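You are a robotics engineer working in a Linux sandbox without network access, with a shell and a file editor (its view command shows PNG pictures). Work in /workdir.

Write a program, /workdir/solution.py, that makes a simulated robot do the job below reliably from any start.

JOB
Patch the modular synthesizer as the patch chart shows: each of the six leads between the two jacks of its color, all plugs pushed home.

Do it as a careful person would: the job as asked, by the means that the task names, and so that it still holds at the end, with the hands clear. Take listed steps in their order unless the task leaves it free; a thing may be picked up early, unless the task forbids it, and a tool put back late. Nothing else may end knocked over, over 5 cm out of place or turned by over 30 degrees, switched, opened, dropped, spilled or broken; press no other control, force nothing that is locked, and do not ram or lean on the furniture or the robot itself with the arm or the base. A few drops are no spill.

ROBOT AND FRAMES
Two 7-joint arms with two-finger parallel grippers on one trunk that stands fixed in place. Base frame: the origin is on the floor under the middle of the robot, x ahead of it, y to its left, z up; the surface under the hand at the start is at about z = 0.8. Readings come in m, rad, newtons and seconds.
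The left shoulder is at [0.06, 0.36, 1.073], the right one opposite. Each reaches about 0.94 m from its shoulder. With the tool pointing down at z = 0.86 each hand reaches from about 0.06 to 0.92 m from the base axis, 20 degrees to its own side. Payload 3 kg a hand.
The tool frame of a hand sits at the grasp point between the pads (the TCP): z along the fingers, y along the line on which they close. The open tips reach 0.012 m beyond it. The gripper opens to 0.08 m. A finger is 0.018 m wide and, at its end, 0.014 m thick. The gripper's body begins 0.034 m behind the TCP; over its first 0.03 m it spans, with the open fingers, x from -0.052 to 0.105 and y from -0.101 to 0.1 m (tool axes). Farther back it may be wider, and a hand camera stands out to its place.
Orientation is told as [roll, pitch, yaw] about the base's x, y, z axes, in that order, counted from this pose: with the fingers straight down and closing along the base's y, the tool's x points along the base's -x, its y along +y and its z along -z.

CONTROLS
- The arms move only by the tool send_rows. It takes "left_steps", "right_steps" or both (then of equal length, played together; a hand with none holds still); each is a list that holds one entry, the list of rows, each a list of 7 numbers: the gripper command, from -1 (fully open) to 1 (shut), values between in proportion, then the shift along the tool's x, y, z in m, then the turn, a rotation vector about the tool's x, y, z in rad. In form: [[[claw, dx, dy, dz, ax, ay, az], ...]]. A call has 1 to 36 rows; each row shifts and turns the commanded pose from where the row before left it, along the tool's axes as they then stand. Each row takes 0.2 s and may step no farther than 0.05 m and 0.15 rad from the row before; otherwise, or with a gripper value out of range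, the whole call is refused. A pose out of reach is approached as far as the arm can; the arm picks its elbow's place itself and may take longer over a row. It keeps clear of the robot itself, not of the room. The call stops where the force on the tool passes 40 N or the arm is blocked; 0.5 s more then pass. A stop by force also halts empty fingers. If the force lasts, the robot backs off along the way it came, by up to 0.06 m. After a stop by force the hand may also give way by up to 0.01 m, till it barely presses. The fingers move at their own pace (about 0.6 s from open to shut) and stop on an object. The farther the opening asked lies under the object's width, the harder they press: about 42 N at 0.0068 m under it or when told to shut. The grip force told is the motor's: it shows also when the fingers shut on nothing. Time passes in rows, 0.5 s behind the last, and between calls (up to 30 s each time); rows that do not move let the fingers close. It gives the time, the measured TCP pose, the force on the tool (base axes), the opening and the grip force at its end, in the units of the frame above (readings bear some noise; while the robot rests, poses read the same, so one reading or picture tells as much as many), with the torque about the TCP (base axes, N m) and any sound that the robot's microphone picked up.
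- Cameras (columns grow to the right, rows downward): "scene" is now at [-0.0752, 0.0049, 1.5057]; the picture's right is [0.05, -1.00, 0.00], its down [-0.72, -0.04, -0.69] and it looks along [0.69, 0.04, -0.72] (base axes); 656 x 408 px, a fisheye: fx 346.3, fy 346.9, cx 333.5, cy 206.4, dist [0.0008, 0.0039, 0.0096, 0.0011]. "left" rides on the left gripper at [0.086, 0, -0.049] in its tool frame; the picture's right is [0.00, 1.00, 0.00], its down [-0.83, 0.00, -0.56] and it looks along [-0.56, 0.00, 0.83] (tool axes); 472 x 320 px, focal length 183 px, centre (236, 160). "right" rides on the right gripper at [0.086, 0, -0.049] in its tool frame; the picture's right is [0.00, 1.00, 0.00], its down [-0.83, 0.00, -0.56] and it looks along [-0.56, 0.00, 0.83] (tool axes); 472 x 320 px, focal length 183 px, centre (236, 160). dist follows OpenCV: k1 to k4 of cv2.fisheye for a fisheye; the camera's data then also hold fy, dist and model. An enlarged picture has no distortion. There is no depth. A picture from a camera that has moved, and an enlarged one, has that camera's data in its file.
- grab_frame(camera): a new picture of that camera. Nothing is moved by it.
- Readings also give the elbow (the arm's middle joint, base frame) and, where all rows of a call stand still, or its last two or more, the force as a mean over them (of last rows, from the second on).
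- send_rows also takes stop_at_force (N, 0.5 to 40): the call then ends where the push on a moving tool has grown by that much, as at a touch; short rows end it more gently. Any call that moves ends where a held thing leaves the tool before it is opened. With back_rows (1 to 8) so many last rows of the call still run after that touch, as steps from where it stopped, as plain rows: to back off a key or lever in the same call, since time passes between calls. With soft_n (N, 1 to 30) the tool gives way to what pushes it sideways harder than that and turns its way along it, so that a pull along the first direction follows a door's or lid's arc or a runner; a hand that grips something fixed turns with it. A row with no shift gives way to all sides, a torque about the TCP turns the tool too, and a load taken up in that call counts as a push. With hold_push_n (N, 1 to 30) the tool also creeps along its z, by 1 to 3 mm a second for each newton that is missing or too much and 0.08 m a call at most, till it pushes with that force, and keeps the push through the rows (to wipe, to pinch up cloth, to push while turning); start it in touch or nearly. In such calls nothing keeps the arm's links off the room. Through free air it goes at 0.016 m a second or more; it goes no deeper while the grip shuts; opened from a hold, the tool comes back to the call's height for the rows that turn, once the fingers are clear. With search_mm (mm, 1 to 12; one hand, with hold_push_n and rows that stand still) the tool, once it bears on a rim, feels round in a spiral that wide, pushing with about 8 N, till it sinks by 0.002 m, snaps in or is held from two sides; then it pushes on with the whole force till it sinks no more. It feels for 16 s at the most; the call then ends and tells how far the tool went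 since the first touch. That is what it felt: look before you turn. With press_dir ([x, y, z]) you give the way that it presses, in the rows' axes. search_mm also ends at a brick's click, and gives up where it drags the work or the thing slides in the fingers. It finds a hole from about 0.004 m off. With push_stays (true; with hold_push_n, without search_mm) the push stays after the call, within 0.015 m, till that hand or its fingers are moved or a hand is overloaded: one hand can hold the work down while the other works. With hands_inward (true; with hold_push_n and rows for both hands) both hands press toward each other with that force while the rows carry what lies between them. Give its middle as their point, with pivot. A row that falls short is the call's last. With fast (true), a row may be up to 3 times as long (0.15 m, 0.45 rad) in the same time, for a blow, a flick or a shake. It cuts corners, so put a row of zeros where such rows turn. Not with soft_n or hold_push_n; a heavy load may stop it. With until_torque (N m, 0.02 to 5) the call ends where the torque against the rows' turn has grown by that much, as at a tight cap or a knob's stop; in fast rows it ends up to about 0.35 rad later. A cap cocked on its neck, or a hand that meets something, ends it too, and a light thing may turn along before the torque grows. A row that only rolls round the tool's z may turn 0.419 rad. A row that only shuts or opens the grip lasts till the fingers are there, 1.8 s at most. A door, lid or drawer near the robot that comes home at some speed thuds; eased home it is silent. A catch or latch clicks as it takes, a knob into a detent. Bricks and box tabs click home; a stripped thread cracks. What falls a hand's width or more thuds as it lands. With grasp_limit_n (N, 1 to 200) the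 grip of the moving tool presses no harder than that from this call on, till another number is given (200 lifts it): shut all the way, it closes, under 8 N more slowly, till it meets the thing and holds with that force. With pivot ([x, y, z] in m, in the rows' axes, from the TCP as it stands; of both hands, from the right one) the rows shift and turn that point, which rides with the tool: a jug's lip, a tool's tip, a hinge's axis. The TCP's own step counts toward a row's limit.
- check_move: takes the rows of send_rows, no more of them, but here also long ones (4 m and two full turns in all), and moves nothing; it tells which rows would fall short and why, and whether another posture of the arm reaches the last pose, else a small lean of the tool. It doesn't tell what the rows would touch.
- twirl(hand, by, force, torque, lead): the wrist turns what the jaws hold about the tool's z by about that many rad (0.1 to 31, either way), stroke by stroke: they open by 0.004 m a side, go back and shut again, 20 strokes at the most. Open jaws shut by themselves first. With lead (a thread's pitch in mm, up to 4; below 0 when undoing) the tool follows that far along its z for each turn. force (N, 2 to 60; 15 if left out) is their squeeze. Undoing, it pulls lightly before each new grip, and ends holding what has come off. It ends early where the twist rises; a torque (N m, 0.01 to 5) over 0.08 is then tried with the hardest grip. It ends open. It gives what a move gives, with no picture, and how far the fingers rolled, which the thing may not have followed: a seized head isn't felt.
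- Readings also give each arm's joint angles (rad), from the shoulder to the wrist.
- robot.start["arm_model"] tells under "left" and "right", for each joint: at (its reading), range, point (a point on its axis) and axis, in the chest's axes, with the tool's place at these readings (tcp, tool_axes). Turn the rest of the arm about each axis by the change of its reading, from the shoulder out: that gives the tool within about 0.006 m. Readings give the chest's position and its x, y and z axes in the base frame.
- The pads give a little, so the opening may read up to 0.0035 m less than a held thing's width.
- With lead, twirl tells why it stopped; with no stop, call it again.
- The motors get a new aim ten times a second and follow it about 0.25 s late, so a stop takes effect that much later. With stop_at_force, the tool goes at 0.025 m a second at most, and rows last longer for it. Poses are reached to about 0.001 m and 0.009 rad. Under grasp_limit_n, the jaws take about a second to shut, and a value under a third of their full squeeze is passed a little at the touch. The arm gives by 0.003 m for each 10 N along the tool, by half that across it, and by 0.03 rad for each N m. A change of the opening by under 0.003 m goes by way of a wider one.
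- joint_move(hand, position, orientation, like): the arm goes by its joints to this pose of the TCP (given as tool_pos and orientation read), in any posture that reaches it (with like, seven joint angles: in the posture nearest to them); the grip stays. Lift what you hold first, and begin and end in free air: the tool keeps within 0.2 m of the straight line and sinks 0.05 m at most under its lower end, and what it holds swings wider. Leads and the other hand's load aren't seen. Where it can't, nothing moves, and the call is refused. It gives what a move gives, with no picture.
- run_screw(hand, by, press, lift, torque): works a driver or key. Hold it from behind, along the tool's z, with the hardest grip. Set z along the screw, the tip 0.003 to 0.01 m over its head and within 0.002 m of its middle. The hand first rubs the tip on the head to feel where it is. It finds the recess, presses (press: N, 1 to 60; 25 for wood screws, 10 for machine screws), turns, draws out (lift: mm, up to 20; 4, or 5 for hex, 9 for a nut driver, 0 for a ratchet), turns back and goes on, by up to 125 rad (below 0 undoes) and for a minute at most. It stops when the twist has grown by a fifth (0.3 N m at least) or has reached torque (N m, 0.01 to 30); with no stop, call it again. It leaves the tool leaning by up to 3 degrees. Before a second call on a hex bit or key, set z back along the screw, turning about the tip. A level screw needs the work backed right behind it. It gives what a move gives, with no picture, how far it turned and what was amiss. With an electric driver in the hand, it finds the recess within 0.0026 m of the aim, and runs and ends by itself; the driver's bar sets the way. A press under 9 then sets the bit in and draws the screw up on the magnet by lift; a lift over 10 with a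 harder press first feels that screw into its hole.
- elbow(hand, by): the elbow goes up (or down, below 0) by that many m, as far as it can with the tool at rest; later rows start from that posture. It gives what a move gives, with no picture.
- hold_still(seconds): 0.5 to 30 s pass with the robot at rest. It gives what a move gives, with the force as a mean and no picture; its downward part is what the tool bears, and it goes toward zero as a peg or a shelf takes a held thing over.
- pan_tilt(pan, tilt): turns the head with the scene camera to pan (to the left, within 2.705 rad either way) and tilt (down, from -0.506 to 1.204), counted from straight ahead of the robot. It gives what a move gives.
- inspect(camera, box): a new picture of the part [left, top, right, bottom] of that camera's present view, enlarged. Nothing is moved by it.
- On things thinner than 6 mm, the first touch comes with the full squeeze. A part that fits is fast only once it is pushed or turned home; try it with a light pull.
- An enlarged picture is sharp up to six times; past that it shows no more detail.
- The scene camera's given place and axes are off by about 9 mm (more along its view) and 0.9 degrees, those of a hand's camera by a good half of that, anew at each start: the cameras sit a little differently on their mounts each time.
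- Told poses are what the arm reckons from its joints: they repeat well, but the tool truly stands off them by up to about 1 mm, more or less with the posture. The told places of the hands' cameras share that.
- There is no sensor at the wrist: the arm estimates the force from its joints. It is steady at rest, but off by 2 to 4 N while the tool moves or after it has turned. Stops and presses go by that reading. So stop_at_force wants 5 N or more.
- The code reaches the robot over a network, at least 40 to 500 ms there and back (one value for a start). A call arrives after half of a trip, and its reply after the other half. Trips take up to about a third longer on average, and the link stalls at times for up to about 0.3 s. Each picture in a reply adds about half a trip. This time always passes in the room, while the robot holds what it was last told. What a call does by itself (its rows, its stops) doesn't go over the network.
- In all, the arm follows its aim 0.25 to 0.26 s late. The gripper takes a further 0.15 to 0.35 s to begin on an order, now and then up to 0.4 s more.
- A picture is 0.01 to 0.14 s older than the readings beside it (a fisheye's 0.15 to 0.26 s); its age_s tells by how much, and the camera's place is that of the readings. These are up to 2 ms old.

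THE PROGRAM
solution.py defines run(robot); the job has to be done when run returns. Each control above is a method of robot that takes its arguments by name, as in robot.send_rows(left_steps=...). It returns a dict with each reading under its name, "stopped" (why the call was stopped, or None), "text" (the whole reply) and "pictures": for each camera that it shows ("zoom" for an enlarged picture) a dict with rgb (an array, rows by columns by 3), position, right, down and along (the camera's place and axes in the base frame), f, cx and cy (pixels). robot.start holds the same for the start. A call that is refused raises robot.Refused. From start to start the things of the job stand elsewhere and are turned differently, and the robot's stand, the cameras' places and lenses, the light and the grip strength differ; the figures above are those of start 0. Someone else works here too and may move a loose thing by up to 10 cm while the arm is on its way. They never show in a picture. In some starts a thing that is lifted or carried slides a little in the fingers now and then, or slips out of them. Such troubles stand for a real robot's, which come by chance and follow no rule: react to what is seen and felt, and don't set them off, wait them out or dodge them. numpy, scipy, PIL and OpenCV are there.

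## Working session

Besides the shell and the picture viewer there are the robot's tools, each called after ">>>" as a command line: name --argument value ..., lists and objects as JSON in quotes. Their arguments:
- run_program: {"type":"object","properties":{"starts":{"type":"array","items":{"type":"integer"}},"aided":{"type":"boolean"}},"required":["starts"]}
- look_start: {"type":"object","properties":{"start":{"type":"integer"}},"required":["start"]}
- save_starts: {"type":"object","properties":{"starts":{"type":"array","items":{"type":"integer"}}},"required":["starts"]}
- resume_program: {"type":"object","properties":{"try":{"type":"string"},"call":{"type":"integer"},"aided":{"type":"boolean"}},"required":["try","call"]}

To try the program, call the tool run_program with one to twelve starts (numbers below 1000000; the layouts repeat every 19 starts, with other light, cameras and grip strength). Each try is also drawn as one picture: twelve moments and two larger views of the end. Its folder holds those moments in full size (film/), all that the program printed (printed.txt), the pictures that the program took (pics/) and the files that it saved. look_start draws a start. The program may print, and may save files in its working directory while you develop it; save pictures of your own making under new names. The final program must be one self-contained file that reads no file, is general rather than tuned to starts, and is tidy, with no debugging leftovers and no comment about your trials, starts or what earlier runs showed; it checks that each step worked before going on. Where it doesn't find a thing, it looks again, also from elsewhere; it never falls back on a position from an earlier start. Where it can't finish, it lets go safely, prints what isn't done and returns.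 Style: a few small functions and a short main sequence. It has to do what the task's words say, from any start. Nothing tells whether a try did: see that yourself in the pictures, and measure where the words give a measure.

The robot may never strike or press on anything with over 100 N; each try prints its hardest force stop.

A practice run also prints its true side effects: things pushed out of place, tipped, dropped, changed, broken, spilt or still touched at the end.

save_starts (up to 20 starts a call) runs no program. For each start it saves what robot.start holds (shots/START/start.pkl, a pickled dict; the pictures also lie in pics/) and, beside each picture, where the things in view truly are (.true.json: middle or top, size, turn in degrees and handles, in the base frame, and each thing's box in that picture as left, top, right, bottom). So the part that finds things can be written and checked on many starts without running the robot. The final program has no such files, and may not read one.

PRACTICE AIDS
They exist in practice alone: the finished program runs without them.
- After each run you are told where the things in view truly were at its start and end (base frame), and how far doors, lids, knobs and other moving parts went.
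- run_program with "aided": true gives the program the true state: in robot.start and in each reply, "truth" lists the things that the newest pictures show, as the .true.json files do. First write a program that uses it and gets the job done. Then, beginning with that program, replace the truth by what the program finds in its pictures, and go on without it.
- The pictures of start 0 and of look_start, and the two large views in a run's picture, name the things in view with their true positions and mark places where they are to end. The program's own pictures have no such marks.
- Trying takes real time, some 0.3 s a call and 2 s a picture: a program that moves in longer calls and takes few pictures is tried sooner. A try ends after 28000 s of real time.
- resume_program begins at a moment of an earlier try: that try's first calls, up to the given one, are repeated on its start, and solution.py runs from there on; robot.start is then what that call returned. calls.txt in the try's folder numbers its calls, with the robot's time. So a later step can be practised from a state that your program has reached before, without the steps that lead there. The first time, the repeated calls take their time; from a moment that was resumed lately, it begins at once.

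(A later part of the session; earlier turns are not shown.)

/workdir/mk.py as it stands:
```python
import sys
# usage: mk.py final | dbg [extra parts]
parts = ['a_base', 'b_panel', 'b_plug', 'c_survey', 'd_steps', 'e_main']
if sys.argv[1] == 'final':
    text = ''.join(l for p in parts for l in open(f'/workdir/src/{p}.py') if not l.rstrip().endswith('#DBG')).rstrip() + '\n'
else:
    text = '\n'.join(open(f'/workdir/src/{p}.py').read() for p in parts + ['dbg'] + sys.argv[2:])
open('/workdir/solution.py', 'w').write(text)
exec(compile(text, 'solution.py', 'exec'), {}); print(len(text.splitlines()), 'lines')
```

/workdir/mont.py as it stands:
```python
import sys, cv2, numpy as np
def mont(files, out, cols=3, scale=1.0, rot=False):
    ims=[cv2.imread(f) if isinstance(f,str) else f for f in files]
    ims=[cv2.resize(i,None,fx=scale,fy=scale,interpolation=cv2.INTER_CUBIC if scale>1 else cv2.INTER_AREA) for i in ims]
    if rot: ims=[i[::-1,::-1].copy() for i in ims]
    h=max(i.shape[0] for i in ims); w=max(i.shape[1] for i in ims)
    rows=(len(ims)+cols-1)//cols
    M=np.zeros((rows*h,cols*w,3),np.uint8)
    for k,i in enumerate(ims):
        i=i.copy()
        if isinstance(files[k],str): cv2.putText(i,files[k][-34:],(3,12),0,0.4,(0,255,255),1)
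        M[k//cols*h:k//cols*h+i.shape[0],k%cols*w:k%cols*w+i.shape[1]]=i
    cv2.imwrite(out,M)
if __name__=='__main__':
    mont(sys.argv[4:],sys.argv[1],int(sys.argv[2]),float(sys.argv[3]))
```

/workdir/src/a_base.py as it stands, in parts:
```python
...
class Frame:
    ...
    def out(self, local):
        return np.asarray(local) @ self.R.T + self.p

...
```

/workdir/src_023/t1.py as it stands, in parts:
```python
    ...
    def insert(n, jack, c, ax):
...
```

View /workdir/my/a.png

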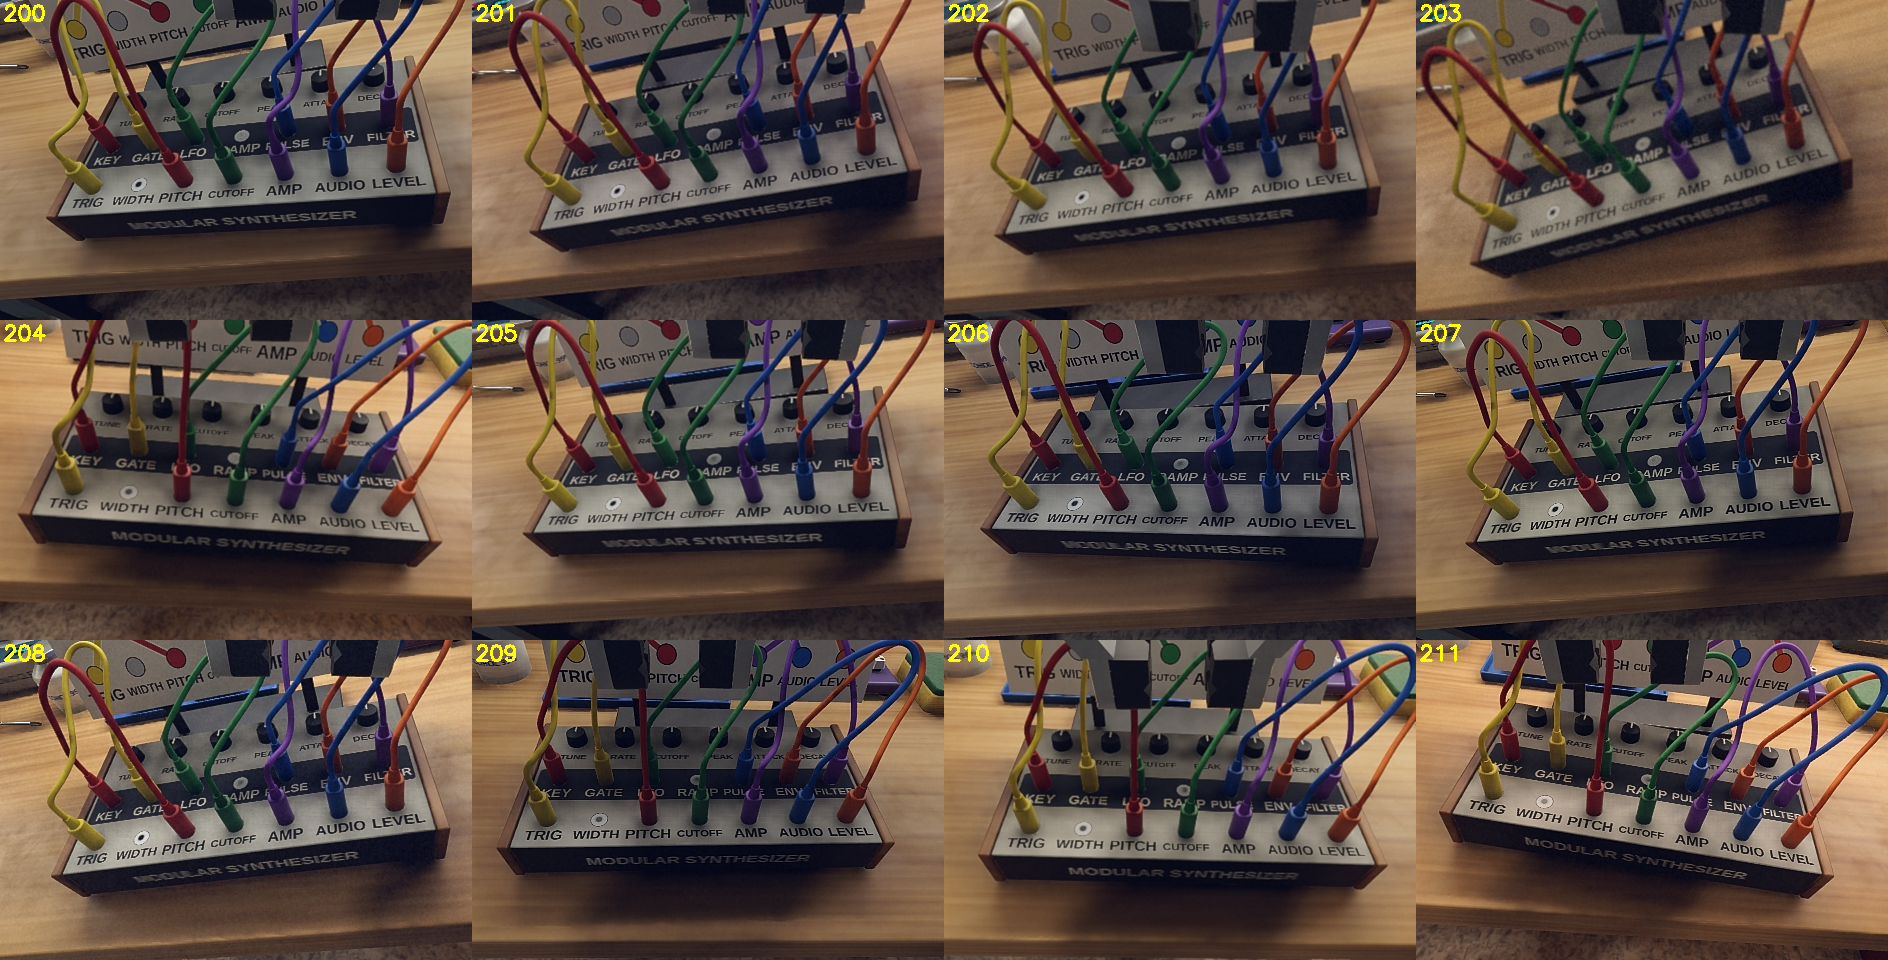

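```bash
cd /workdir && for s in 200 211; do awk '{if(NR>1 && $2-p>9.5) print FILENAME, $0, $2-p; p=$2}' runs/024_start$s/calls.txt; done; python - <<'E'
for s in (200,211,205):
    L=[l.split() for l in open(f'/workdir/runs/024_start{s}/calls.txt') if l[0].isdigit()]
    z=0; out=''
    for l in L:
        k=l[3]
        if k=='joint_move' and not out.endswith('J'): out+='\n%s z%d '%(l[0],z)
        out+={'send_rows':'s','hold_still':'','inspect':'i','joint_move':'J','elbow':'e'}[k]; z+=k=='inspect'
    print(s,out[out.index('\n'):])
E
```

```text
200 
29 z9 Jsisisisisisis
49 z15 Js
51 z15 Jsisiiisisssssssesiisiissssisiisiisssssseisssssisiisiisssssss
124 z35 Js
126 z35 Jsisiiiiisisssssssesiisiissssisiisiisssssseisssssisiisiisssssss
201 z57 Js
203 z57 Jsisiiiiisisssssssesiisiissssisiisiisssssseisssssisiisiisssssss
278 z79 Js
280 z79 Jsisiiiiisisssssssesiisiissssisiisiissssssseisssssisiisiisssssss
356 z101 Js
358 z101 Jsisiiiisisssssssesiisiissssisiisiissssssisisiisiisssssseisssssisiisiisssssss
451 z128 Js
453 z128 Jsisiiiisisssssssesiisiissssisiisiissssssseisssssisiisiisssssss
528 z149 Js
530 z149 Jsisis
538 z151 Js
540 z151 J
211 
29 z9 Jsisisisisisis
49 z15 Js
51 z15 Jsisiiiisisssssssesiisiissssisiisiisssssseisssssisiisiisssssss
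125 z36 Js
127 z36 Jsisiiiiisisssssssesiisiissssisiisiisssssseisssssisiisiisssssss
202 z58 Js
204 z58 Jsisiiiiisisssssssesiisiissssisiisiisssssseisssssisiisiissssssss
280 z80 Js
282 z80 Jsisiiiiisisssssssesiisiissssisiisiisssssseisssssisiisiisssssss
357 z102 Js
359 z102 Jsisiiisisssssssesiisiissssisiisiisssssseisssssisiisiissssss
431 z122 Jsisisiisiisssssss
453 z128 Js
455 z128 Jsisiiiisisssssssesiisiissssisiisiisssssseisssssisiisiissssssss
530 z149 Js
532 z149 Jsis
537 z150 Js
539 z150 J
205 
29 z9 Jsisisisisisis
49 z15 Js
51 z15 Jsisiiiisisssssssesiisiissssisiisiissssssseisssssisiisiisssssss
126 z36 Js
128 z36 Jsisiiiiisisssssssesiisiissssisiisiisssssseisssssisiisiisssssss
203 z58 Js
205 z58 Jsisiiiiisisssssssesiisiissssisiisiisssssseisssssisiisiisssssss
280 z80 Js
282 z80 Jsisiiiiisisssssssesiisiissssisiisiisssssseisssssisiisiissssssss
358 z102 Js
360 z102 Jsisiiisisssssssesiisiissssisiisiisssssseisssssisiisiisssssss
433 z122 Js
435 z122 Jsisiiisisssssssesiisiissssisiisiisssssseisssssisiisiisssssss
508 z142 Js
510 z142 Jsisis
518 z144 Js
520 z144 J
```

```bash
cd /workdir && python - <<'E'
import glob,cv2,sys
sys.path.insert(0,'/workdir')
from mont import mont
ims=[]
for s,ns in ((200,(112,113,114,115,118,119,120,121)),(211,(118,119,120,121,124,125,126,127))):
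    d=f'/workdir/runs/024_start{s}'
    z=sorted(glob.glob(d+'/pics/*zoom.png'), key=lambda f:int(f.split('/')[-1].split('_')[0]))
    for n in ns:
        im=cv2.imread(z[n])[::-1,::-1].copy(); cv2.putText(im,'%d z%d'%(s,n),(3,20),0,0.7,(0,255,255),2); ims.append(im)
mont(ims,'/workdir/my/a.png',4,1.0)
E
```

```text
(no output)
```

View /workdir/my/a.png

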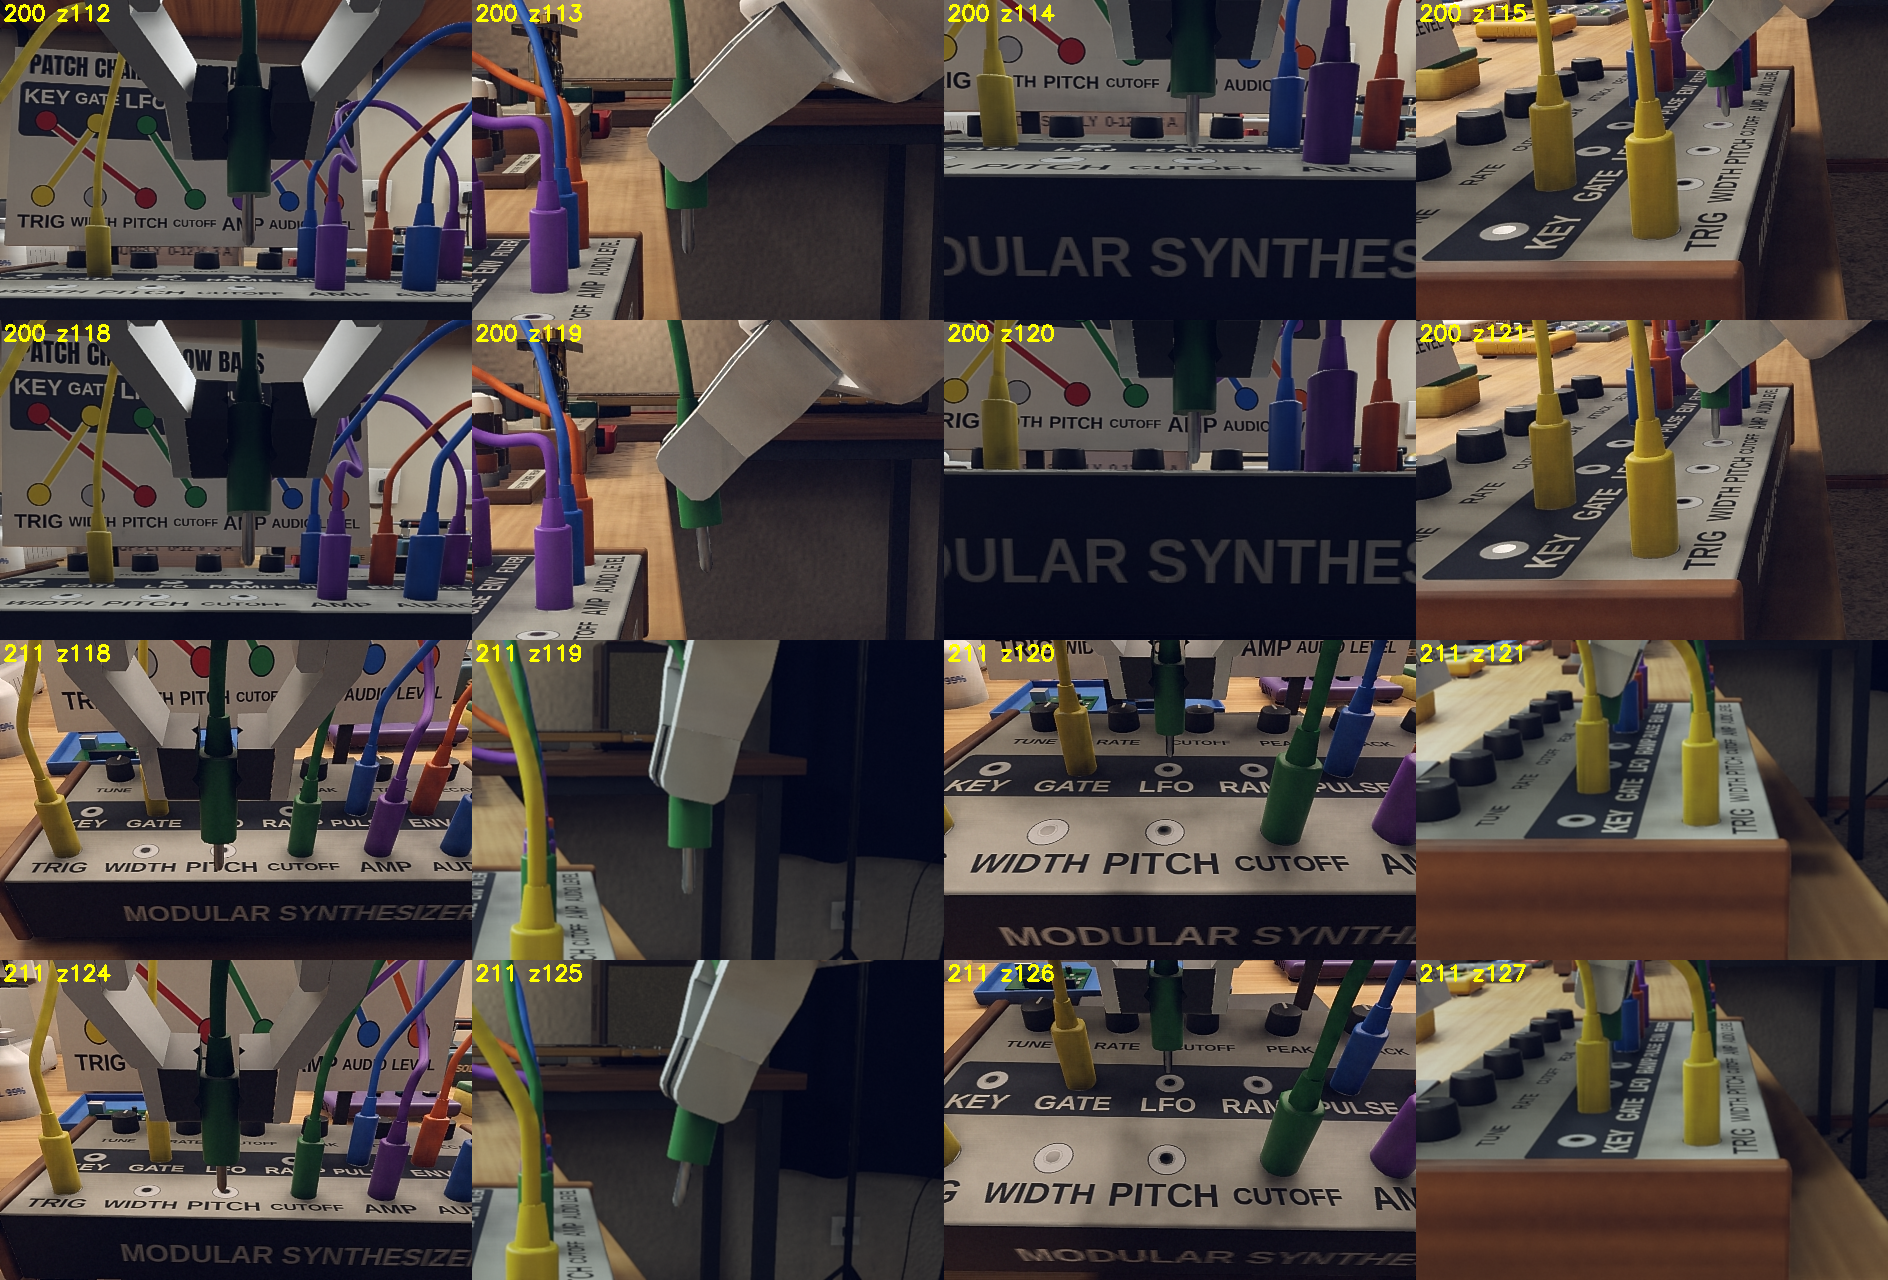

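>>> run_program --starts '[212,213,214,215,216,217,218,4711,90210,314159,777001,555555]'

```text
start 212: the program ran to its end; ended at 939 s after 521 calls; force stops 0; side effects: none; picture: runs/025_start212/film.png
truly, at the start (base frame, m): green patch lead middle [0.586, 0.056, 0.803]; green plug middle [0.587, 0.196, 0.806], turned 177.0 degrees; green plug middle [0.575, -0.083, 0.806], turned 177.0 degrees; orange patch lead middle [0.635, 0.038, 0.803]; orange plug middle [0.619, 0.177, 0.806], turned -175.0 degrees; orange plug middle [0.642, -0.102, 0.806], turned -175.0 degrees; red patch lead middle [0.684, 0.045, 0.803]; red plug middle [0.675, 0.185, 0.806], turned -179.0 degrees; red plug middle [0.682, -0.094, 0.806], turned -179.0 degrees; purple patch lead middle [0.715, 0.029, 0.803]; purple plug middle [0.71, 0.168, 0.806], turned 180.0 degrees; purple plug middle [0.71, -0.111, 0.806], turned 180.0 degrees; yellow patch lead middle [0.747, 0.062, 0.803]; yellow plug middle [0.742, 0.202, 0.806], turned -180.0 degrees; yellow plug middle [0.743, -0.077, 0.806], turned -180.0 degrees; blue patch lead middle [0.794, 0.044, 0.803]
truly, at the end (base frame, m): green patch lead middle [0.669, -0.359, 0.909]; green plug middle [0.667, -0.316, 0.851], turned 175.0 degrees; green plug middle [0.625, -0.352, 0.851], turned -173.0 degrees; orange patch lead middle [0.665, -0.469, 0.912]; orange plug middle [0.663, -0.427, 0.851], turned 180.0 degrees; orange plug middle [0.622, -0.463, 0.851], turned 179.0 degrees; red patch lead middle [0.645, -0.289, 0.926]; red plug middle [0.669, -0.242, 0.851], turned 139.0 degrees; red plug middle [0.626, -0.315, 0.851], turned -177.0 degrees; purple patch lead middle [0.67, -0.427,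 0.913]; purple plug middle [0.624, -0.389, 0.851], turned 178.0 degrees; purple plug middle [0.662, -0.464, 0.851], turned -175.0 degrees; yellow patch lead middle [0.674, -0.268, 0.917]; yellow plug middle [0.628, -0.241, 0.851], turned 179.0 degrees; yellow plug middle [0.668, -0.279, 0.851], turned -178.0 degrees; blue patch lead middle [0.647, -0.428, 0.923]

start 213: the program ran to its end; ended at 861 s after 602 calls; force stops 0; side effects: none; picture: runs/025_start213/film.png
truly, at the start (base frame, m): green patch lead middle [0.546, 0.071, 0.803]; green plug middle [0.554, 0.211, 0.806], turned 175.0 degrees; green plug middle [0.528, -0.067, 0.806], turned 175.0 degrees; orange patch lead middle [0.589, 0.075, 0.803]; orange plug middle [0.591, 0.215, 0.806], turned 177.0 degrees; orange plug middle [0.577, -0.064, 0.806], turned 177.0 degrees; red patch lead middle [0.624, 0.037, 0.803]; red plug middle [0.627, 0.176, 0.806], turned 177.0 degrees; red plug middle [0.61, -0.102, 0.806], turned 177.0 degrees; purple patch lead middle [0.661, 0.072, 0.803]; purple plug middle [0.657, 0.212, 0.806], turned 179.0 degrees; purple plug middle [0.654, -0.067, 0.806], turned 179.0 degrees; yellow patch lead middle [0.695, 0.079, 0.803]; yellow plug middle [0.696, 0.219, 0.806], turned 178.0 degrees; yellow plug middle [0.685, -0.06, 0.806], turned 178.0 degrees; blue patch lead middle [0.771, 0.115, 0.803]
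truly, at the end (base frame, m): green patch lead middle [0.593, -0.292, 0.91]; green plug middle [0.593, -0.249, 0.851], turned 179.0 degrees; green plug middle [0.55, -0.284, 0.851], turned 178.0 degrees; orange patch lead middle [0.585, -0.403, 0.911]; orange plug middle [0.586, -0.36, 0.851], turned 179.0 degrees; orange plug middle [0.543, -0.395, 0.851], turned 176.0 degrees; red patch lead middle [0.573, -0.22, 0.927]; red plug middle [0.598, -0.176, 0.851], turned 138.0 degrees; red plug middle [0.553, -0.247, 0.851], turned 179.0 degrees; purple patch lead middle [0.586, -0.351, 0.903]; purple plug middle [0.583, -0.397, 0.851], turned -117.0 degrees; purple plug middle [0.548, -0.321, 0.851], turned -179.0 degrees; yellow patch lead middle [0.601, -0.2, 0.917]; yellow plug middle [0.557, -0.173, 0.851], turned -179.0 degrees; yellow plug middle [0.595, -0.213, 0.851], turned 176.0 degrees; blue patch lead middle [0.571, -0.361, 0.923]
Setback: a move was cut short (out of reach).
Setback: a move was cut short (out of reach).
Setback: a move was cut short (out of reach).
Setback: a move was cut short (out of reach).
Setback: a move was cut short (out of reach).

start 214: the program ran to its end; ended at 763 s after 518 calls; force stops 0; side effects: none; picture: runs/025_start214/film.png
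truly, at the start (base frame, m): green patch lead middle [0.535, 0.069, 0.803]; green plug middle [0.531, 0.208, 0.806], turned 179.0 degrees; green plug middle [0.528, -0.071, 0.806], turned 179.0 degrees; orange patch lead middle [0.58, 0.068, 0.803]; orange plug middle [0.576, 0.207, 0.806], turned 180.0 degrees; orange plug middle [0.574, -0.071, 0.806], turned 180.0 degrees; red patch lead middle [0.622, 0.062, 0.803]; red plug middle [0.605, 0.201, 0.806], turned -175.0 degrees; red plug middle [0.628, -0.077, 0.806], turned -175.0 degrees; purple patch lead middle [0.666, 0.053, 0.803]; purple plug middle [0.663, 0.193, 0.806], turned 179.0 degrees; purple plug middle [0.659, -0.086, 0.806], turned 179.0 degrees; yellow patch lead middle [0.706, 0.071, 0.803]; yellow plug middle [0.702, 0.21, 0.806], turned 180.0 degrees; yellow plug middle [0.699, -0.069, 0.806], turned 180.0 degrees; blue patch lead middle [0.752, 0.06, 0.803]
truly, at the end (base frame, m): green patch lead middle [0.616, -0.275, 0.91]; green plug middle [0.611, -0.232, 0.851], turned 180.0 degrees; green plug middle [0.573, -0.27, 0.851], turned -168.0 degrees; orange patch lead middle [0.62, -0.385, 0.911]; orange plug middle [0.616, -0.343, 0.851], turned -178.0 degrees; orange plug middle [0.577, -0.381, 0.851], turned -173.0 degrees; red patch lead middle [0.589, -0.206, 0.926]; red plug middle [0.609, -0.158, 0.851], turned 144.0 degrees; red plug middle [0.571, -0.234, 0.851], turned -176.0 degrees; purple patch lead middle [0.624, -0.34, 0.91]; purple plug middle [0.574, -0.307, 0.851], turned -178.0 degrees; purple plug middle [0.617, -0.38, 0.851], turned -174.0 degrees; yellow patch lead middle [0.616, -0.182, 0.916]; yellow plug middle [0.568, -0.16, 0.851], turned -177.0 degrees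; yellow plug middle [0.61, -0.195, 0.851], turned -173.0 degrees; blue patch lead middle [0.602, -0.348, 0.921]

start 215: the program ran to its end; ended at 763 s after 524 calls; force stops 0; side effects: none; picture: runs/025_start215/film.png
truly, at the start (base frame, m): green patch lead middle [0.635, -0.05, 0.803]; green plug middle [0.634, 0.09, 0.806], turned 178.0 degrees; green plug middle [0.625, -0.189, 0.806], turned 178.0 degrees; orange patch lead middle [0.691, -0.043, 0.803]; orange plug middle [0.691, 0.096, 0.806], turned 178.0 degrees; orange plug middle [0.68, -0.183, 0.806], turned 178.0 degrees; red patch lead middle [0.731, -0.037, 0.803]; red plug middle [0.721, 0.102, 0.806], turned -178.0 degrees; red plug middle [0.73, -0.177, 0.806], turned -178.0 degrees; purple patch lead middle [0.765, 0.005, 0.803]; purple plug middle [0.762, 0.144, 0.806], turned 179.0 degrees; purple plug middle [0.759, -0.135, 0.806], turned 179.0 degrees; yellow patch lead middle [0.8, -0.027, 0.803]; yellow plug middle [0.798, 0.112, 0.806], turned 179.0 degrees; yellow plug middle [0.792, -0.167, 0.806], turned 179.0 degrees; blue patch lead middle [0.86, 0.003, 0.803]
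truly, at the end (base frame, m): green patch lead middle [0.714, -0.395, 0.912]; green plug middle [0.71, -0.353, 0.851], turned 180.0 degrees; green plug middle [0.672, -0.392, 0.851], turned -170.0 degrees; orange patch lead middle [0.718, -0.507, 0.911]; orange plug middle [0.714, -0.464, 0.851], turned 179.0 degrees; orange plug middle [0.676, -0.503, 0.851], turned -171.0 degrees; red patch lead middle [0.688, -0.327, 0.926]; red plug middle [0.707, -0.28, 0.851], turned 140.0 degrees; red plug middle [0.67, -0.355, 0.851], turned -170.0 degrees; purple patch lead middle [0.724, -0.462, 0.909]; purple plug middle [0.673, -0.429, 0.851], turned -170.0 degrees; purple plug middle [0.716, -0.501, 0.851], turned -178.0 degrees; yellow patch lead middle [0.714, -0.307, 0.916]; yellow plug middle [0.667, -0.281, 0.851], turned -177.0 degrees; yellow plug middle [0.709, -0.317, 0.851], turned -173.0 degrees; blue patch lead middle [0.697, -0.467, 0.923]

start 216: the program ran to its end; ended at 816 s after 520 calls; force stops 0; side effects: none; picture: runs/025_start216/film.png
truly, at the start (base frame, m): green patch lead middle [0.594, 0.049, 0.803]; green plug middle [0.576, 0.187, 0.806], turned -174.0 degrees; green plug middle [0.603, -0.091, 0.806], turned -174.0 degrees; orange patch lead middle [0.637, 0.032, 0.803]; orange plug middle [0.629, 0.171, 0.806], turned -179.0 degrees; orange plug middle [0.635, -0.108, 0.806], turned -179.0 degrees; red patch lead middle [0.684, 0.026, 0.803]; red plug middle [0.683, 0.166, 0.806], turned 179.0 degrees; red plug middle [0.676, -0.113, 0.806], turned 179.0 degrees; purple patch lead middle [0.715, 0.029, 0.803]; purple plug middle [0.71, 0.168, 0.806], turned 180.0 degrees; purple plug middle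 [0.71, -0.111, 0.806], turned 180.0 degrees; yellow patch lead middle [0.757, 0.014, 0.803]; yellow plug middle [0.754, 0.154, 0.806], turned 179.0 degrees; yellow plug middle [0.751, -0.125, 0.806], turned 179.0 degrees; blue patch lead middle [0.796, 0.033, 0.803]
truly, at the end (base frame, m): green patch lead middle [0.666, -0.317, 0.91]; green plug middle [0.666, -0.274, 0.851], turned 173.0 degrees; green plug middle [0.624, -0.309, 0.851], turned -171.0 degrees; orange patch lead middle [0.659, -0.428, 0.911]; orange plug middle [0.66, -0.385, 0.851], turned 178.0 degrees; orange plug middle [0.618, -0.42, 0.851], turned -177.0 degrees; red patch lead middle [0.645, -0.246, 0.926]; red plug middle [0.669, -0.2, 0.851], turned 138.0 degrees; red plug middle [0.626, -0.272, 0.851], turned 180.0 degrees; purple patch lead middle [0.668, -0.384, 0.911]; purple plug middle [0.622, -0.346, 0.851], turned 178.0 degrees; purple plug middle [0.658, -0.422, 0.851], turned -177.0 degrees; yellow patch lead middle [0.673, -0.227, 0.918]; yellow plug middle [0.629, -0.199, 0.851], turned 177.0 degrees; yellow plug middle [0.667, -0.237, 0.851], turned -177.0 degrees; blue patch lead middle [0.648, -0.392, 0.918]

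start 217: the program ran to its end; ended at 763 s after 522 calls; force stops 0; side effects: none; picture: runs/025_start217/film.png
truly, at the start (base frame, m): green patch lead middle [0.562, 0.109, 0.803]; green plug middle [0.557, 0.249, 0.806], turned 180.0 degrees; green plug middle [0.556, -0.03, 0.806], turned 180.0 degrees; orange patch lead middle [0.593, 0.079, 0.803]; orange plug middle [0.588, 0.218, 0.806], turned 180.0 degrees; orange plug middle [0.588, -0.061, 0.806], turned 180.0 degrees; red patch lead middle [0.628, 0.081, 0.803]; red plug middle [0.621, 0.22, 0.806], turned -179.0 degrees; red plug middle [0.625, -0.059, 0.806], turned -179.0 degrees; purple patch lead middle [0.665, 0.075, 0.803]; purple plug middle [0.666, 0.215, 0.806], turned 178.0 degrees; purple plug middle [0.654, -0.064, 0.806], turned 178.0 degrees; yellow patch lead middle [0.701, 0.085, 0.803]; yellow plug middle [0.696, 0.224, 0.806], turned 180.0 degrees; yellow plug middle [0.696, -0.055, 0.806], turned 180.0 degrees; blue patch lead middle [0.778, 0.111, 0.803]
truly, at the end (base frame, m): green patch lead middle [0.607, -0.282, 0.912]; green plug middle [0.607, -0.24, 0.851], turned 176.0 degrees; green plug middle [0.565, -0.275, 0.851], turned -176.0 degrees; orange patch lead middle [0.602, -0.394, 0.911]; orange plug middle [0.602, -0.351, 0.851], turned 178.0 degrees; orange plug middle [0.56, -0.386, 0.851], turned -180.0 degrees; red patch lead middle [0.586, -0.212, 0.926]; red plug middle [0.61, -0.166, 0.851], turned 136.0 degrees; red plug middle [0.566, -0.238, 0.851], turned -175.0 degrees; purple patch lead middle [0.609, -0.35, 0.912]; purple plug middle [0.563, -0.312, 0.851], turned 179.0 degrees; purple plug middle [0.6, -0.388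, 0.851], turned -174.0 degrees; yellow patch lead middle [0.615, -0.192, 0.916]; yellow plug middle [0.569, -0.165, 0.851], turned 179.0 degrees; yellow plug middle [0.608, -0.203, 0.851], turned -176.0 degrees; blue patch lead middle [0.585, -0.356, 0.921]

start 218: the program ran to its end; ended at 812 s after 521 calls; force stops 0; side effects: none; picture: runs/025_start218/film.png
truly, at the start (base frame, m): green patch lead middle [0.59, 0.002, 0.803]; green plug middle [0.588, 0.142, 0.806], turned 179.0 degrees; green plug middle [0.581, -0.137, 0.806], turned 179.0 degrees; orange patch lead middle [0.631, 0.043, 0.803]; orange plug middle [0.625, 0.183, 0.806], turned -180.0 degrees; orange plug middle [0.626, -0.096, 0.806], turned -180.0 degrees; red patch lead middle [0.674, 0.054, 0.803]; red plug middle [0.659, 0.193, 0.806], turned -176.0 degrees; red plug middle [0.678, -0.085, 0.806], turned -176.0 degrees; purple patch lead middle [0.715, 0.029, 0.803]; purple plug middle [0.71, 0.168, 0.806], turned 180.0 degrees; purple plug middle [0.71, -0.111, 0.806], turned 180.0 degrees; yellow patch lead middle [0.751, 0.035, 0.803]; yellow plug middle [0.746, 0.174, 0.806], turned 180.0 degrees; yellow plug middle [0.746, -0.105, 0.806], turned 180.0 degrees; blue patch lead middle [0.787, 0.045, 0.803]
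truly, at the end (base frame, m): green patch lead middle [0.636, -0.329, 0.915]; green plug middle [0.635, -0.288, 0.851], turned -178.0 degrees; green plug middle [0.595, -0.325, 0.851], turned -178.0 degrees; orange patch lead middle [0.636, -0.442, 0.912]; orange plug middle [0.635, -0.399, 0.851], turned -180.0 degrees; orange plug middle [0.594, -0.436, 0.851], turned 180.0 degrees; red patch lead middle [0.614, -0.259, 0.927]; red plug middle [0.636, -0.214, 0.851], turned 145.0 degrees; red plug middle [0.595, -0.288, 0.851], turned 179.0 degrees; purple patch lead middle [0.641, -0.4, 0.914]; purple plug middle [0.595, -0.362, 0.851], turned -174.0 degrees; purple plug middle [0.635, -0.437, 0.851], turned -179.0 degrees; yellow patch lead middle [0.641, -0.239, 0.918]; yellow plug middle [0.596, -0.214, 0.851], turned -176.0 degrees; yellow plug middle [0.636, -0.252, 0.851], turned 178.0 degrees; blue patch lead middle [0.617, -0.402, 0.923]

start 4711: the program ran to its end; ended at 793 s after 520 calls; force stops 0; side effects: none; picture: runs/025_start4711/film.png
truly, at the start (base frame, m): green patch lead middle [0.596, 0.128, 0.803]; green plug middle [0.579, 0.266, 0.806], turned -175.0 degrees; green plug middle [0.602, -0.012, 0.806], turned -175.0 degrees; orange patch lead middle [0.648, 0.158, 0.803]; orange plug middle [0.644, 0.297, 0.806], turned 179.0 degrees; orange plug middle [0.64, 0.019, 0.806], turned 179.0 degrees; red patch lead middle [0.681, 0.136, 0.803]; red plug middle [0.677, 0.276, 0.806], turned 179.0 degrees; red plug middle [0.674, -0.003, 0.806], turned 179.0 degrees; purple patch lead middle [0.714, 0.124, 0.803]; purple plug middle [0.715, 0.263, 0.806], turned 177.0 degrees; purple plug middle [0.702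, -0.015, 0.806], turned 177.0 degrees; yellow patch lead middle [0.818, 0.15, 0.803]; yellow plug middle [0.814, 0.289, 0.806], turned 180.0 degrees; yellow plug middle [0.813, 0.01, 0.806], turned 180.0 degrees; blue patch lead middle [0.782, 0.134, 0.803]
truly, at the end (base frame, m): green patch lead middle [0.659, -0.239, 0.913]; green plug middle [0.657, -0.197, 0.851], turned 179.0 degrees; green plug middle [0.618, -0.234, 0.851], turned -171.0 degrees; orange patch lead middle [0.659, -0.35, 0.913]; orange plug middle [0.658, -0.308, 0.851], turned -179.0 degrees; orange plug middle [0.618, -0.345, 0.851], turned 179.0 degrees; red patch lead middle [0.635, -0.17, 0.926]; red plug middle [0.657, -0.123, 0.851], turned 140.0 degrees; red plug middle [0.617, -0.197, 0.851], turned -171.0 degrees; purple patch lead middle [0.666, -0.307, 0.911]; purple plug middle [0.618, -0.271, 0.851], turned 179.0 degrees; purple plug middle [0.658, -0.345, 0.851], turned -172.0 degrees; yellow patch lead middle [0.663, -0.148, 0.916]; yellow plug middle [0.617, -0.123, 0.851], turned -180.0 degrees; yellow plug middle [0.657, -0.16, 0.851], turned -174.0 degrees; blue patch lead middle [0.641, -0.312, 0.922]

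start 90210: the program ran to its end; ended at 832 s after 515 calls; force stops 0; side effects: none; picture: runs/025_start90210/film.png
truly, at the start (base frame, m): green patch lead middle [0.653, 0.015, 0.803]; green plug middle [0.649, 0.155, 0.806], turned 180.0 degrees; green plug middle [0.647, -0.124, 0.806], turned 180.0 degrees; orange patch lead middle [0.69, -0.05, 0.803]; orange plug middle [0.68, 0.09, 0.806], turned -178.0 degrees; orange plug middle [0.689, -0.189, 0.806], turned -178.0 degrees; red patch lead middle [0.725, -0.03, 0.803]; red plug middle [0.715, 0.109, 0.806], turned -178.0 degrees; red plug middle [0.726, -0.17, 0.806], turned -178.0 degrees; purple patch lead middle [0.765, -0.012, 0.803]; purple plug middle [0.763, 0.127, 0.806], turned 179.0 degrees; purple plug middle [0.756, -0.152, 0.806], turned 179.0 degrees; yellow patch lead middle [0.801, -0.015, 0.803]; yellow plug middle [0.796, 0.124, 0.806], turned 180.0 degrees; yellow plug middle [0.796, -0.155, 0.806], turned 180.0 degrees; blue patch lead middle [0.837, -0.021, 0.803]
truly, at the end (base frame, m): green patch lead middle [0.694, -0.397, 0.916]; green plug middle [0.696, -0.357, 0.851], turned 179.0 degrees; green plug middle [0.654, -0.392, 0.851], turned -179.0 degrees; orange patch lead middle [0.691, -0.51, 0.914]; orange plug middle [0.692, -0.468, 0.851], turned -179.0 degrees; orange plug middle [0.65, -0.503, 0.851], turned 177.0 degrees; red patch lead middle [0.675, -0.327, 0.927]; red plug middle [0.698, -0.283, 0.851], turned 138.0 degrees; red plug middle [0.656, -0.356, 0.851], turned -177.0 degrees; purple patch lead middle [0.7, -0.467, 0.911]; purple plug middle [0.653, -0.429, 0.851], turned -180.0 degrees; purple plug middle [0.69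, -0.505, 0.851], turned -175.0 degrees; yellow patch lead middle [0.702, -0.308, 0.918]; yellow plug middle [0.658, -0.282, 0.851], turned 179.0 degrees; yellow plug middle [0.697, -0.32, 0.851], turned -177.0 degrees; blue patch lead middle [0.674, -0.47, 0.923]

start 314159: the program ran to its end; ended at 876 s after 521 calls; force stops 0; side effects: none; picture: runs/025_start314159/film.png
truly, at the start (base frame, m): green patch lead middle [0.537, 0.001, 0.803]; green plug middle [0.535, 0.14, 0.806], turned 179.0 degrees; green plug middle [0.529, -0.139, 0.806], turned 179.0 degrees; orange patch lead middle [0.575, 0.02, 0.803]; orange plug middle [0.575, 0.16, 0.806], turned 178.0 degrees; orange plug middle [0.565, -0.119, 0.806], turned 178.0 degrees; red patch lead middle [0.62, 0.05, 0.803]; red plug middle [0.622, 0.189, 0.806], turned 177.0 degrees; red plug middle [0.608, -0.089, 0.806], turned 177.0 degrees; purple patch lead middle [0.665, 0.044, 0.803]; purple plug middle [0.658, 0.184, 0.806], turned -180.0 degrees; purple plug middle [0.661, -0.095, 0.806], turned -180.0 degrees; yellow patch lead middle [0.698, 0.036, 0.803]; yellow plug middle [0.696, 0.175, 0.806], turned 179.0 degrees; yellow plug middle [0.69, -0.103, 0.806], turned 179.0 degrees; blue patch lead middle [0.739, 0.047, 0.803]
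truly, at the end (base frame, m): green patch lead middle [0.6, -0.338, 0.914]; green plug middle [0.594, -0.297, 0.851], turned -173.0 degrees; green plug middle [0.559, -0.339, 0.851], turned -170.0 degrees; orange patch lead middle [0.615, -0.449, 0.911]; orange plug middle [0.607, -0.407, 0.851], turned -172.0 degrees; orange plug middle [0.572, -0.449, 0.851], turned -166.0 degrees; red patch lead middle [0.569, -0.274, 0.926]; red plug middle [0.585, -0.224, 0.851], turned 147.0 degrees; red plug middle [0.554, -0.302, 0.851], turned -167.0 degrees; purple patch lead middle [0.616, -0.405, 0.91]; purple plug middle [0.563, -0.375, 0.851], turned -171.0 degrees; purple plug middle [0.612, -0.444, 0.851], turned -171.0 degrees; yellow patch lead middle [0.594, -0.245, 0.914]; yellow plug middle [0.545, -0.229, 0.851], turned -172.0 degrees; yellow plug middle [0.59, -0.26, 0.851], turned -168.0 degrees; blue patch lead middle [0.59, -0.413, 0.922]

start 777001: the program ran to its end; ended at 896 s after 521 calls; force stops 0; side effects: none; picture: runs/025_start777001/film.png
truly, at the start (base frame, m): green patch lead middle [0.546, 0.117, 0.803]; green plug middle [0.553, 0.256, 0.806], turned 175.0 degrees; green plug middle [0.528, -0.022, 0.806], turned 175.0 degrees; orange patch lead middle [0.593, 0.113, 0.803]; orange plug middle [0.584, 0.252, 0.806], turned -178.0 degrees; orange plug middle [0.592, -0.027, 0.806], turned -178.0 degrees; red patch lead middle [0.631, 0.08, 0.803]; red plug middle [0.63, 0.22, 0.806], turned 178.0 degrees; red plug middle [0.622, -0.059, 0.806], turned 178.0 degrees; purple patch lead middle [0.671, 0.07, 0.803]; purple plug middle [0.664, 0.21, 0.806], turned -179.0 degrees; purple plug middle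 [0.668, -0.069, 0.806], turned -179.0 degrees; yellow patch lead middle [0.701, 0.085, 0.803]; yellow plug middle [0.696, 0.224, 0.806], turned 180.0 degrees; yellow plug middle [0.696, -0.055, 0.806], turned 180.0 degrees; blue patch lead middle [0.763, 0.106, 0.803]
truly, at the end (base frame, m): green patch lead middle [0.599, -0.269, 0.91]; green plug middle [0.599, -0.227, 0.851], turned 174.0 degrees; green plug middle [0.557, -0.262, 0.851], turned -174.0 degrees; orange patch lead middle [0.593, -0.379, 0.911]; orange plug middle [0.592, -0.338, 0.851], turned 176.0 degrees; orange plug middle [0.55, -0.372, 0.851], turned -178.0 degrees; red patch lead middle [0.578, -0.198, 0.926]; red plug middle [0.603, -0.153, 0.851], turned 135.0 degrees; red plug middle [0.559, -0.225, 0.851], turned -177.0 degrees; purple patch lead middle [0.6, -0.336, 0.909]; purple plug middle [0.554, -0.298, 0.851], turned 177.0 degrees; purple plug middle [0.59, -0.375, 0.851], turned -176.0 degrees; yellow patch lead middle [0.608, -0.175, 0.914]; yellow plug middle [0.563, -0.151, 0.851], turned 178.0 degrees; yellow plug middle [0.601, -0.19, 0.851], turned -179.0 degrees; blue patch lead middle [0.577, -0.341, 0.922]

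start 555555: the program ran to its end; ended at 814 s after 520 calls; force stops 0; side effects: none; picture: runs/025_start555555/film.png
truly, at the start (base frame, m): green patch lead middle [0.64, 0.016, 0.803]; green plug middle [0.635, 0.155, 0.806], turned -180.0 degrees; green plug middle [0.635, -0.124, 0.806], turned -180.0 degrees; orange patch lead middle [0.686, 0.03, 0.803]; orange plug middle [0.668, 0.168, 0.806], turned -175.0 degrees; orange plug middle [0.693, -0.11, 0.806], turned -175.0 degrees; red patch lead middle [0.718, 0.043, 0.803]; red plug middle [0.7, 0.182, 0.806], turned -175.0 degrees; red plug middle [0.726, -0.096, 0.806], turned -175.0 degrees; purple patch lead middle [0.765, 0.041, 0.803]; purple plug middle [0.762, 0.18, 0.806], turned 179.0 degrees; purple plug middle [0.758, -0.099, 0.806], turned 179.0 degrees; yellow patch lead middle [0.798, 0.027, 0.803]; yellow plug middle [0.792, 0.166, 0.806], turned -179.0 degrees; yellow plug middle [0.795, -0.113, 0.806], turned -179.0 degrees; blue patch lead middle [0.846, 0.058, 0.803]
truly, at the end (base frame, m): green patch lead middle [0.691, -0.32, 0.912]; green plug middle [0.69, -0.278, 0.851], turned 175.0 degrees; green plug middle [0.649, -0.314, 0.851], turned -173.0 degrees; orange patch lead middle [0.688, -0.433, 0.909]; orange plug middle [0.687, -0.389, 0.851], turned 178.0 degrees; orange plug middle [0.646, -0.425, 0.851], turned -177.0 degrees; red patch lead middle [0.669, -0.252, 0.926]; red plug middle [0.692, -0.204, 0.851], turned 136.0 degrees; red plug middle [0.65, -0.277, 0.851], turned -174.0 degrees; purple patch lead middle [0.695, -0.388, 0.91]; purple plug middle [0.648, -0.351, 0.851], turned 177.0 degrees; purple plug middle [0.687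, -0.426, 0.851], turned -174.0 degrees; yellow patch lead middle [0.699, -0.229, 0.914]; yellow plug middle [0.652, -0.203, 0.851], turned -179.0 degrees; yellow plug middle [0.691, -0.241, 0.851], turned -176.0 degrees; blue patch lead middle [0.673, -0.396, 0.919]
```

```bash
cd /workdir && cp solution.py final_025.py && cp -r src src_025 && python - <<'E'
for s in (213,):
    L=[l.split() for l in open(f'/workdir/runs/025_start{s}/calls.txt') if l[0].isdigit()]
    z=0; out=''
    for l in L:
        k=l[3]
        if k=='joint_move' and not out.endswith('J'): out+='\n%s z%d '%(l[0],z)
        out+={'send_rows':'s','hold_still':'','inspect':'i','joint_move':'J','elbow':'e'}[k]; z+=k=='inspect'
    print(s,out[out.index('\n'):][:600])
E
python mk.py dbg
```

```text
213 
29 z9 Jsisisisisisis
49 z15 Js
51 z15 Jsisiiiisisssssssesiisiissssisiisiissssssssssssssss
110 z30 Js
112 z30 Jsisissssssssiisssssesiisisisisisiissiissssisiisiisssssseisssssisiisiisssssss
206 z55 Js
208 z55 Jsisiiiiisisssssssesiisiissssisiisiissssssssseisssssisiisiisssssss
286 z77 Js
288 z77 Jsisiiiiisisssssssesiisiissssisiisiisssssseisssssisiisiisssssss
363 z99 Js
365 z99 Jsisiiiiisisssssssesiisiissssisiisiisssssseisssssisiisiisssssss
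440 z121 Js
442 z121 Jsisiiisisssssssesiisiissssisiisiisssssseisssssisiisiisssssss
515 z141 Js
517 z141 Jsisiiisisssssssesiisiissssisiisiisssssseisssssisiisiiss
1055 lines
```

>>> run_program --starts '[213]'

```text
start 213: the program ran to its end; ended at 862 s after 602 calls; force stops 0; side effects: none; picture: runs/026_start213/film.png
truly, at the start (base frame, m): green patch lead middle [0.546, 0.071, 0.803]; green plug middle [0.554, 0.211, 0.806], turned 175.0 degrees; green plug middle [0.528, -0.067, 0.806], turned 175.0 degrees; orange patch lead middle [0.589, 0.075, 0.803]; orange plug middle [0.591, 0.215, 0.806], turned 177.0 degrees; orange plug middle [0.577, -0.064, 0.806], turned 177.0 degrees; red patch lead middle [0.624, 0.037, 0.803]; red plug middle [0.627, 0.176, 0.806], turned 177.0 degrees; red plug middle [0.61, -0.102, 0.806], turned 177.0 degrees; purple patch lead middle [0.661, 0.072, 0.803]; purple plug middle [0.657, 0.212, 0.806], turned 179.0 degrees; purple plug middle [0.654, -0.067, 0.806], turned 179.0 degrees; yellow patch lead middle [0.695, 0.079, 0.803]; yellow plug middle [0.696, 0.219, 0.806], turned 178.0 degrees; yellow plug middle [0.685, -0.06, 0.806], turned 178.0 degrees; blue patch lead middle [0.771, 0.115, 0.803]
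truly, at the end (base frame, m): green patch lead middle [0.592, -0.291, 0.913]; green plug middle [0.593, -0.249, 0.851], turned -179.0 degrees; green plug middle [0.55, -0.284, 0.851], turned 176.0 degrees; orange patch lead middle [0.585, -0.402, 0.912]; orange plug middle [0.586, -0.36, 0.851], turned -180.0 degrees; orange plug middle [0.543, -0.395, 0.851], turned 175.0 degrees; red patch lead middle [0.573, -0.22, 0.927]; red plug middle [0.598, -0.176, 0.851], turned 137.0 degrees; red plug middle [0.553, -0.247, 0.851], turned 178.0 degrees; purple patch lead middle [0.584, -0.354, 0.905]; purple plug middle [0.583, -0.397, 0.851], turned -120.0 degrees; purple plug middle [0.548, -0.321, 0.851], turned 178.0 degrees; yellow patch lead middle [0.603, -0.199, 0.916]; yellow plug middle [0.557, -0.173, 0.851], turned 180.0 degrees; yellow plug middle [0.595, -0.213, 0.851], turned -180.0 degrees; blue patch lead middle [0.571, -0.362, 0.923]
===========================================================================================================================================================================================================================================================================================================================================================================================================================================================================================================================================================================================================================================================================================================================================================================================================================================================================================================================================================================================================================================================================================================================================================================================================================================================================================================================================================================================================================================================================================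====================================================================================================================================================================================================================================================================================================================================================================================================================================================================================================================================================================================================================================================================================================================================================================================================================================================================================================================================================================================================================================================================================
END t 862.4 home 12
```

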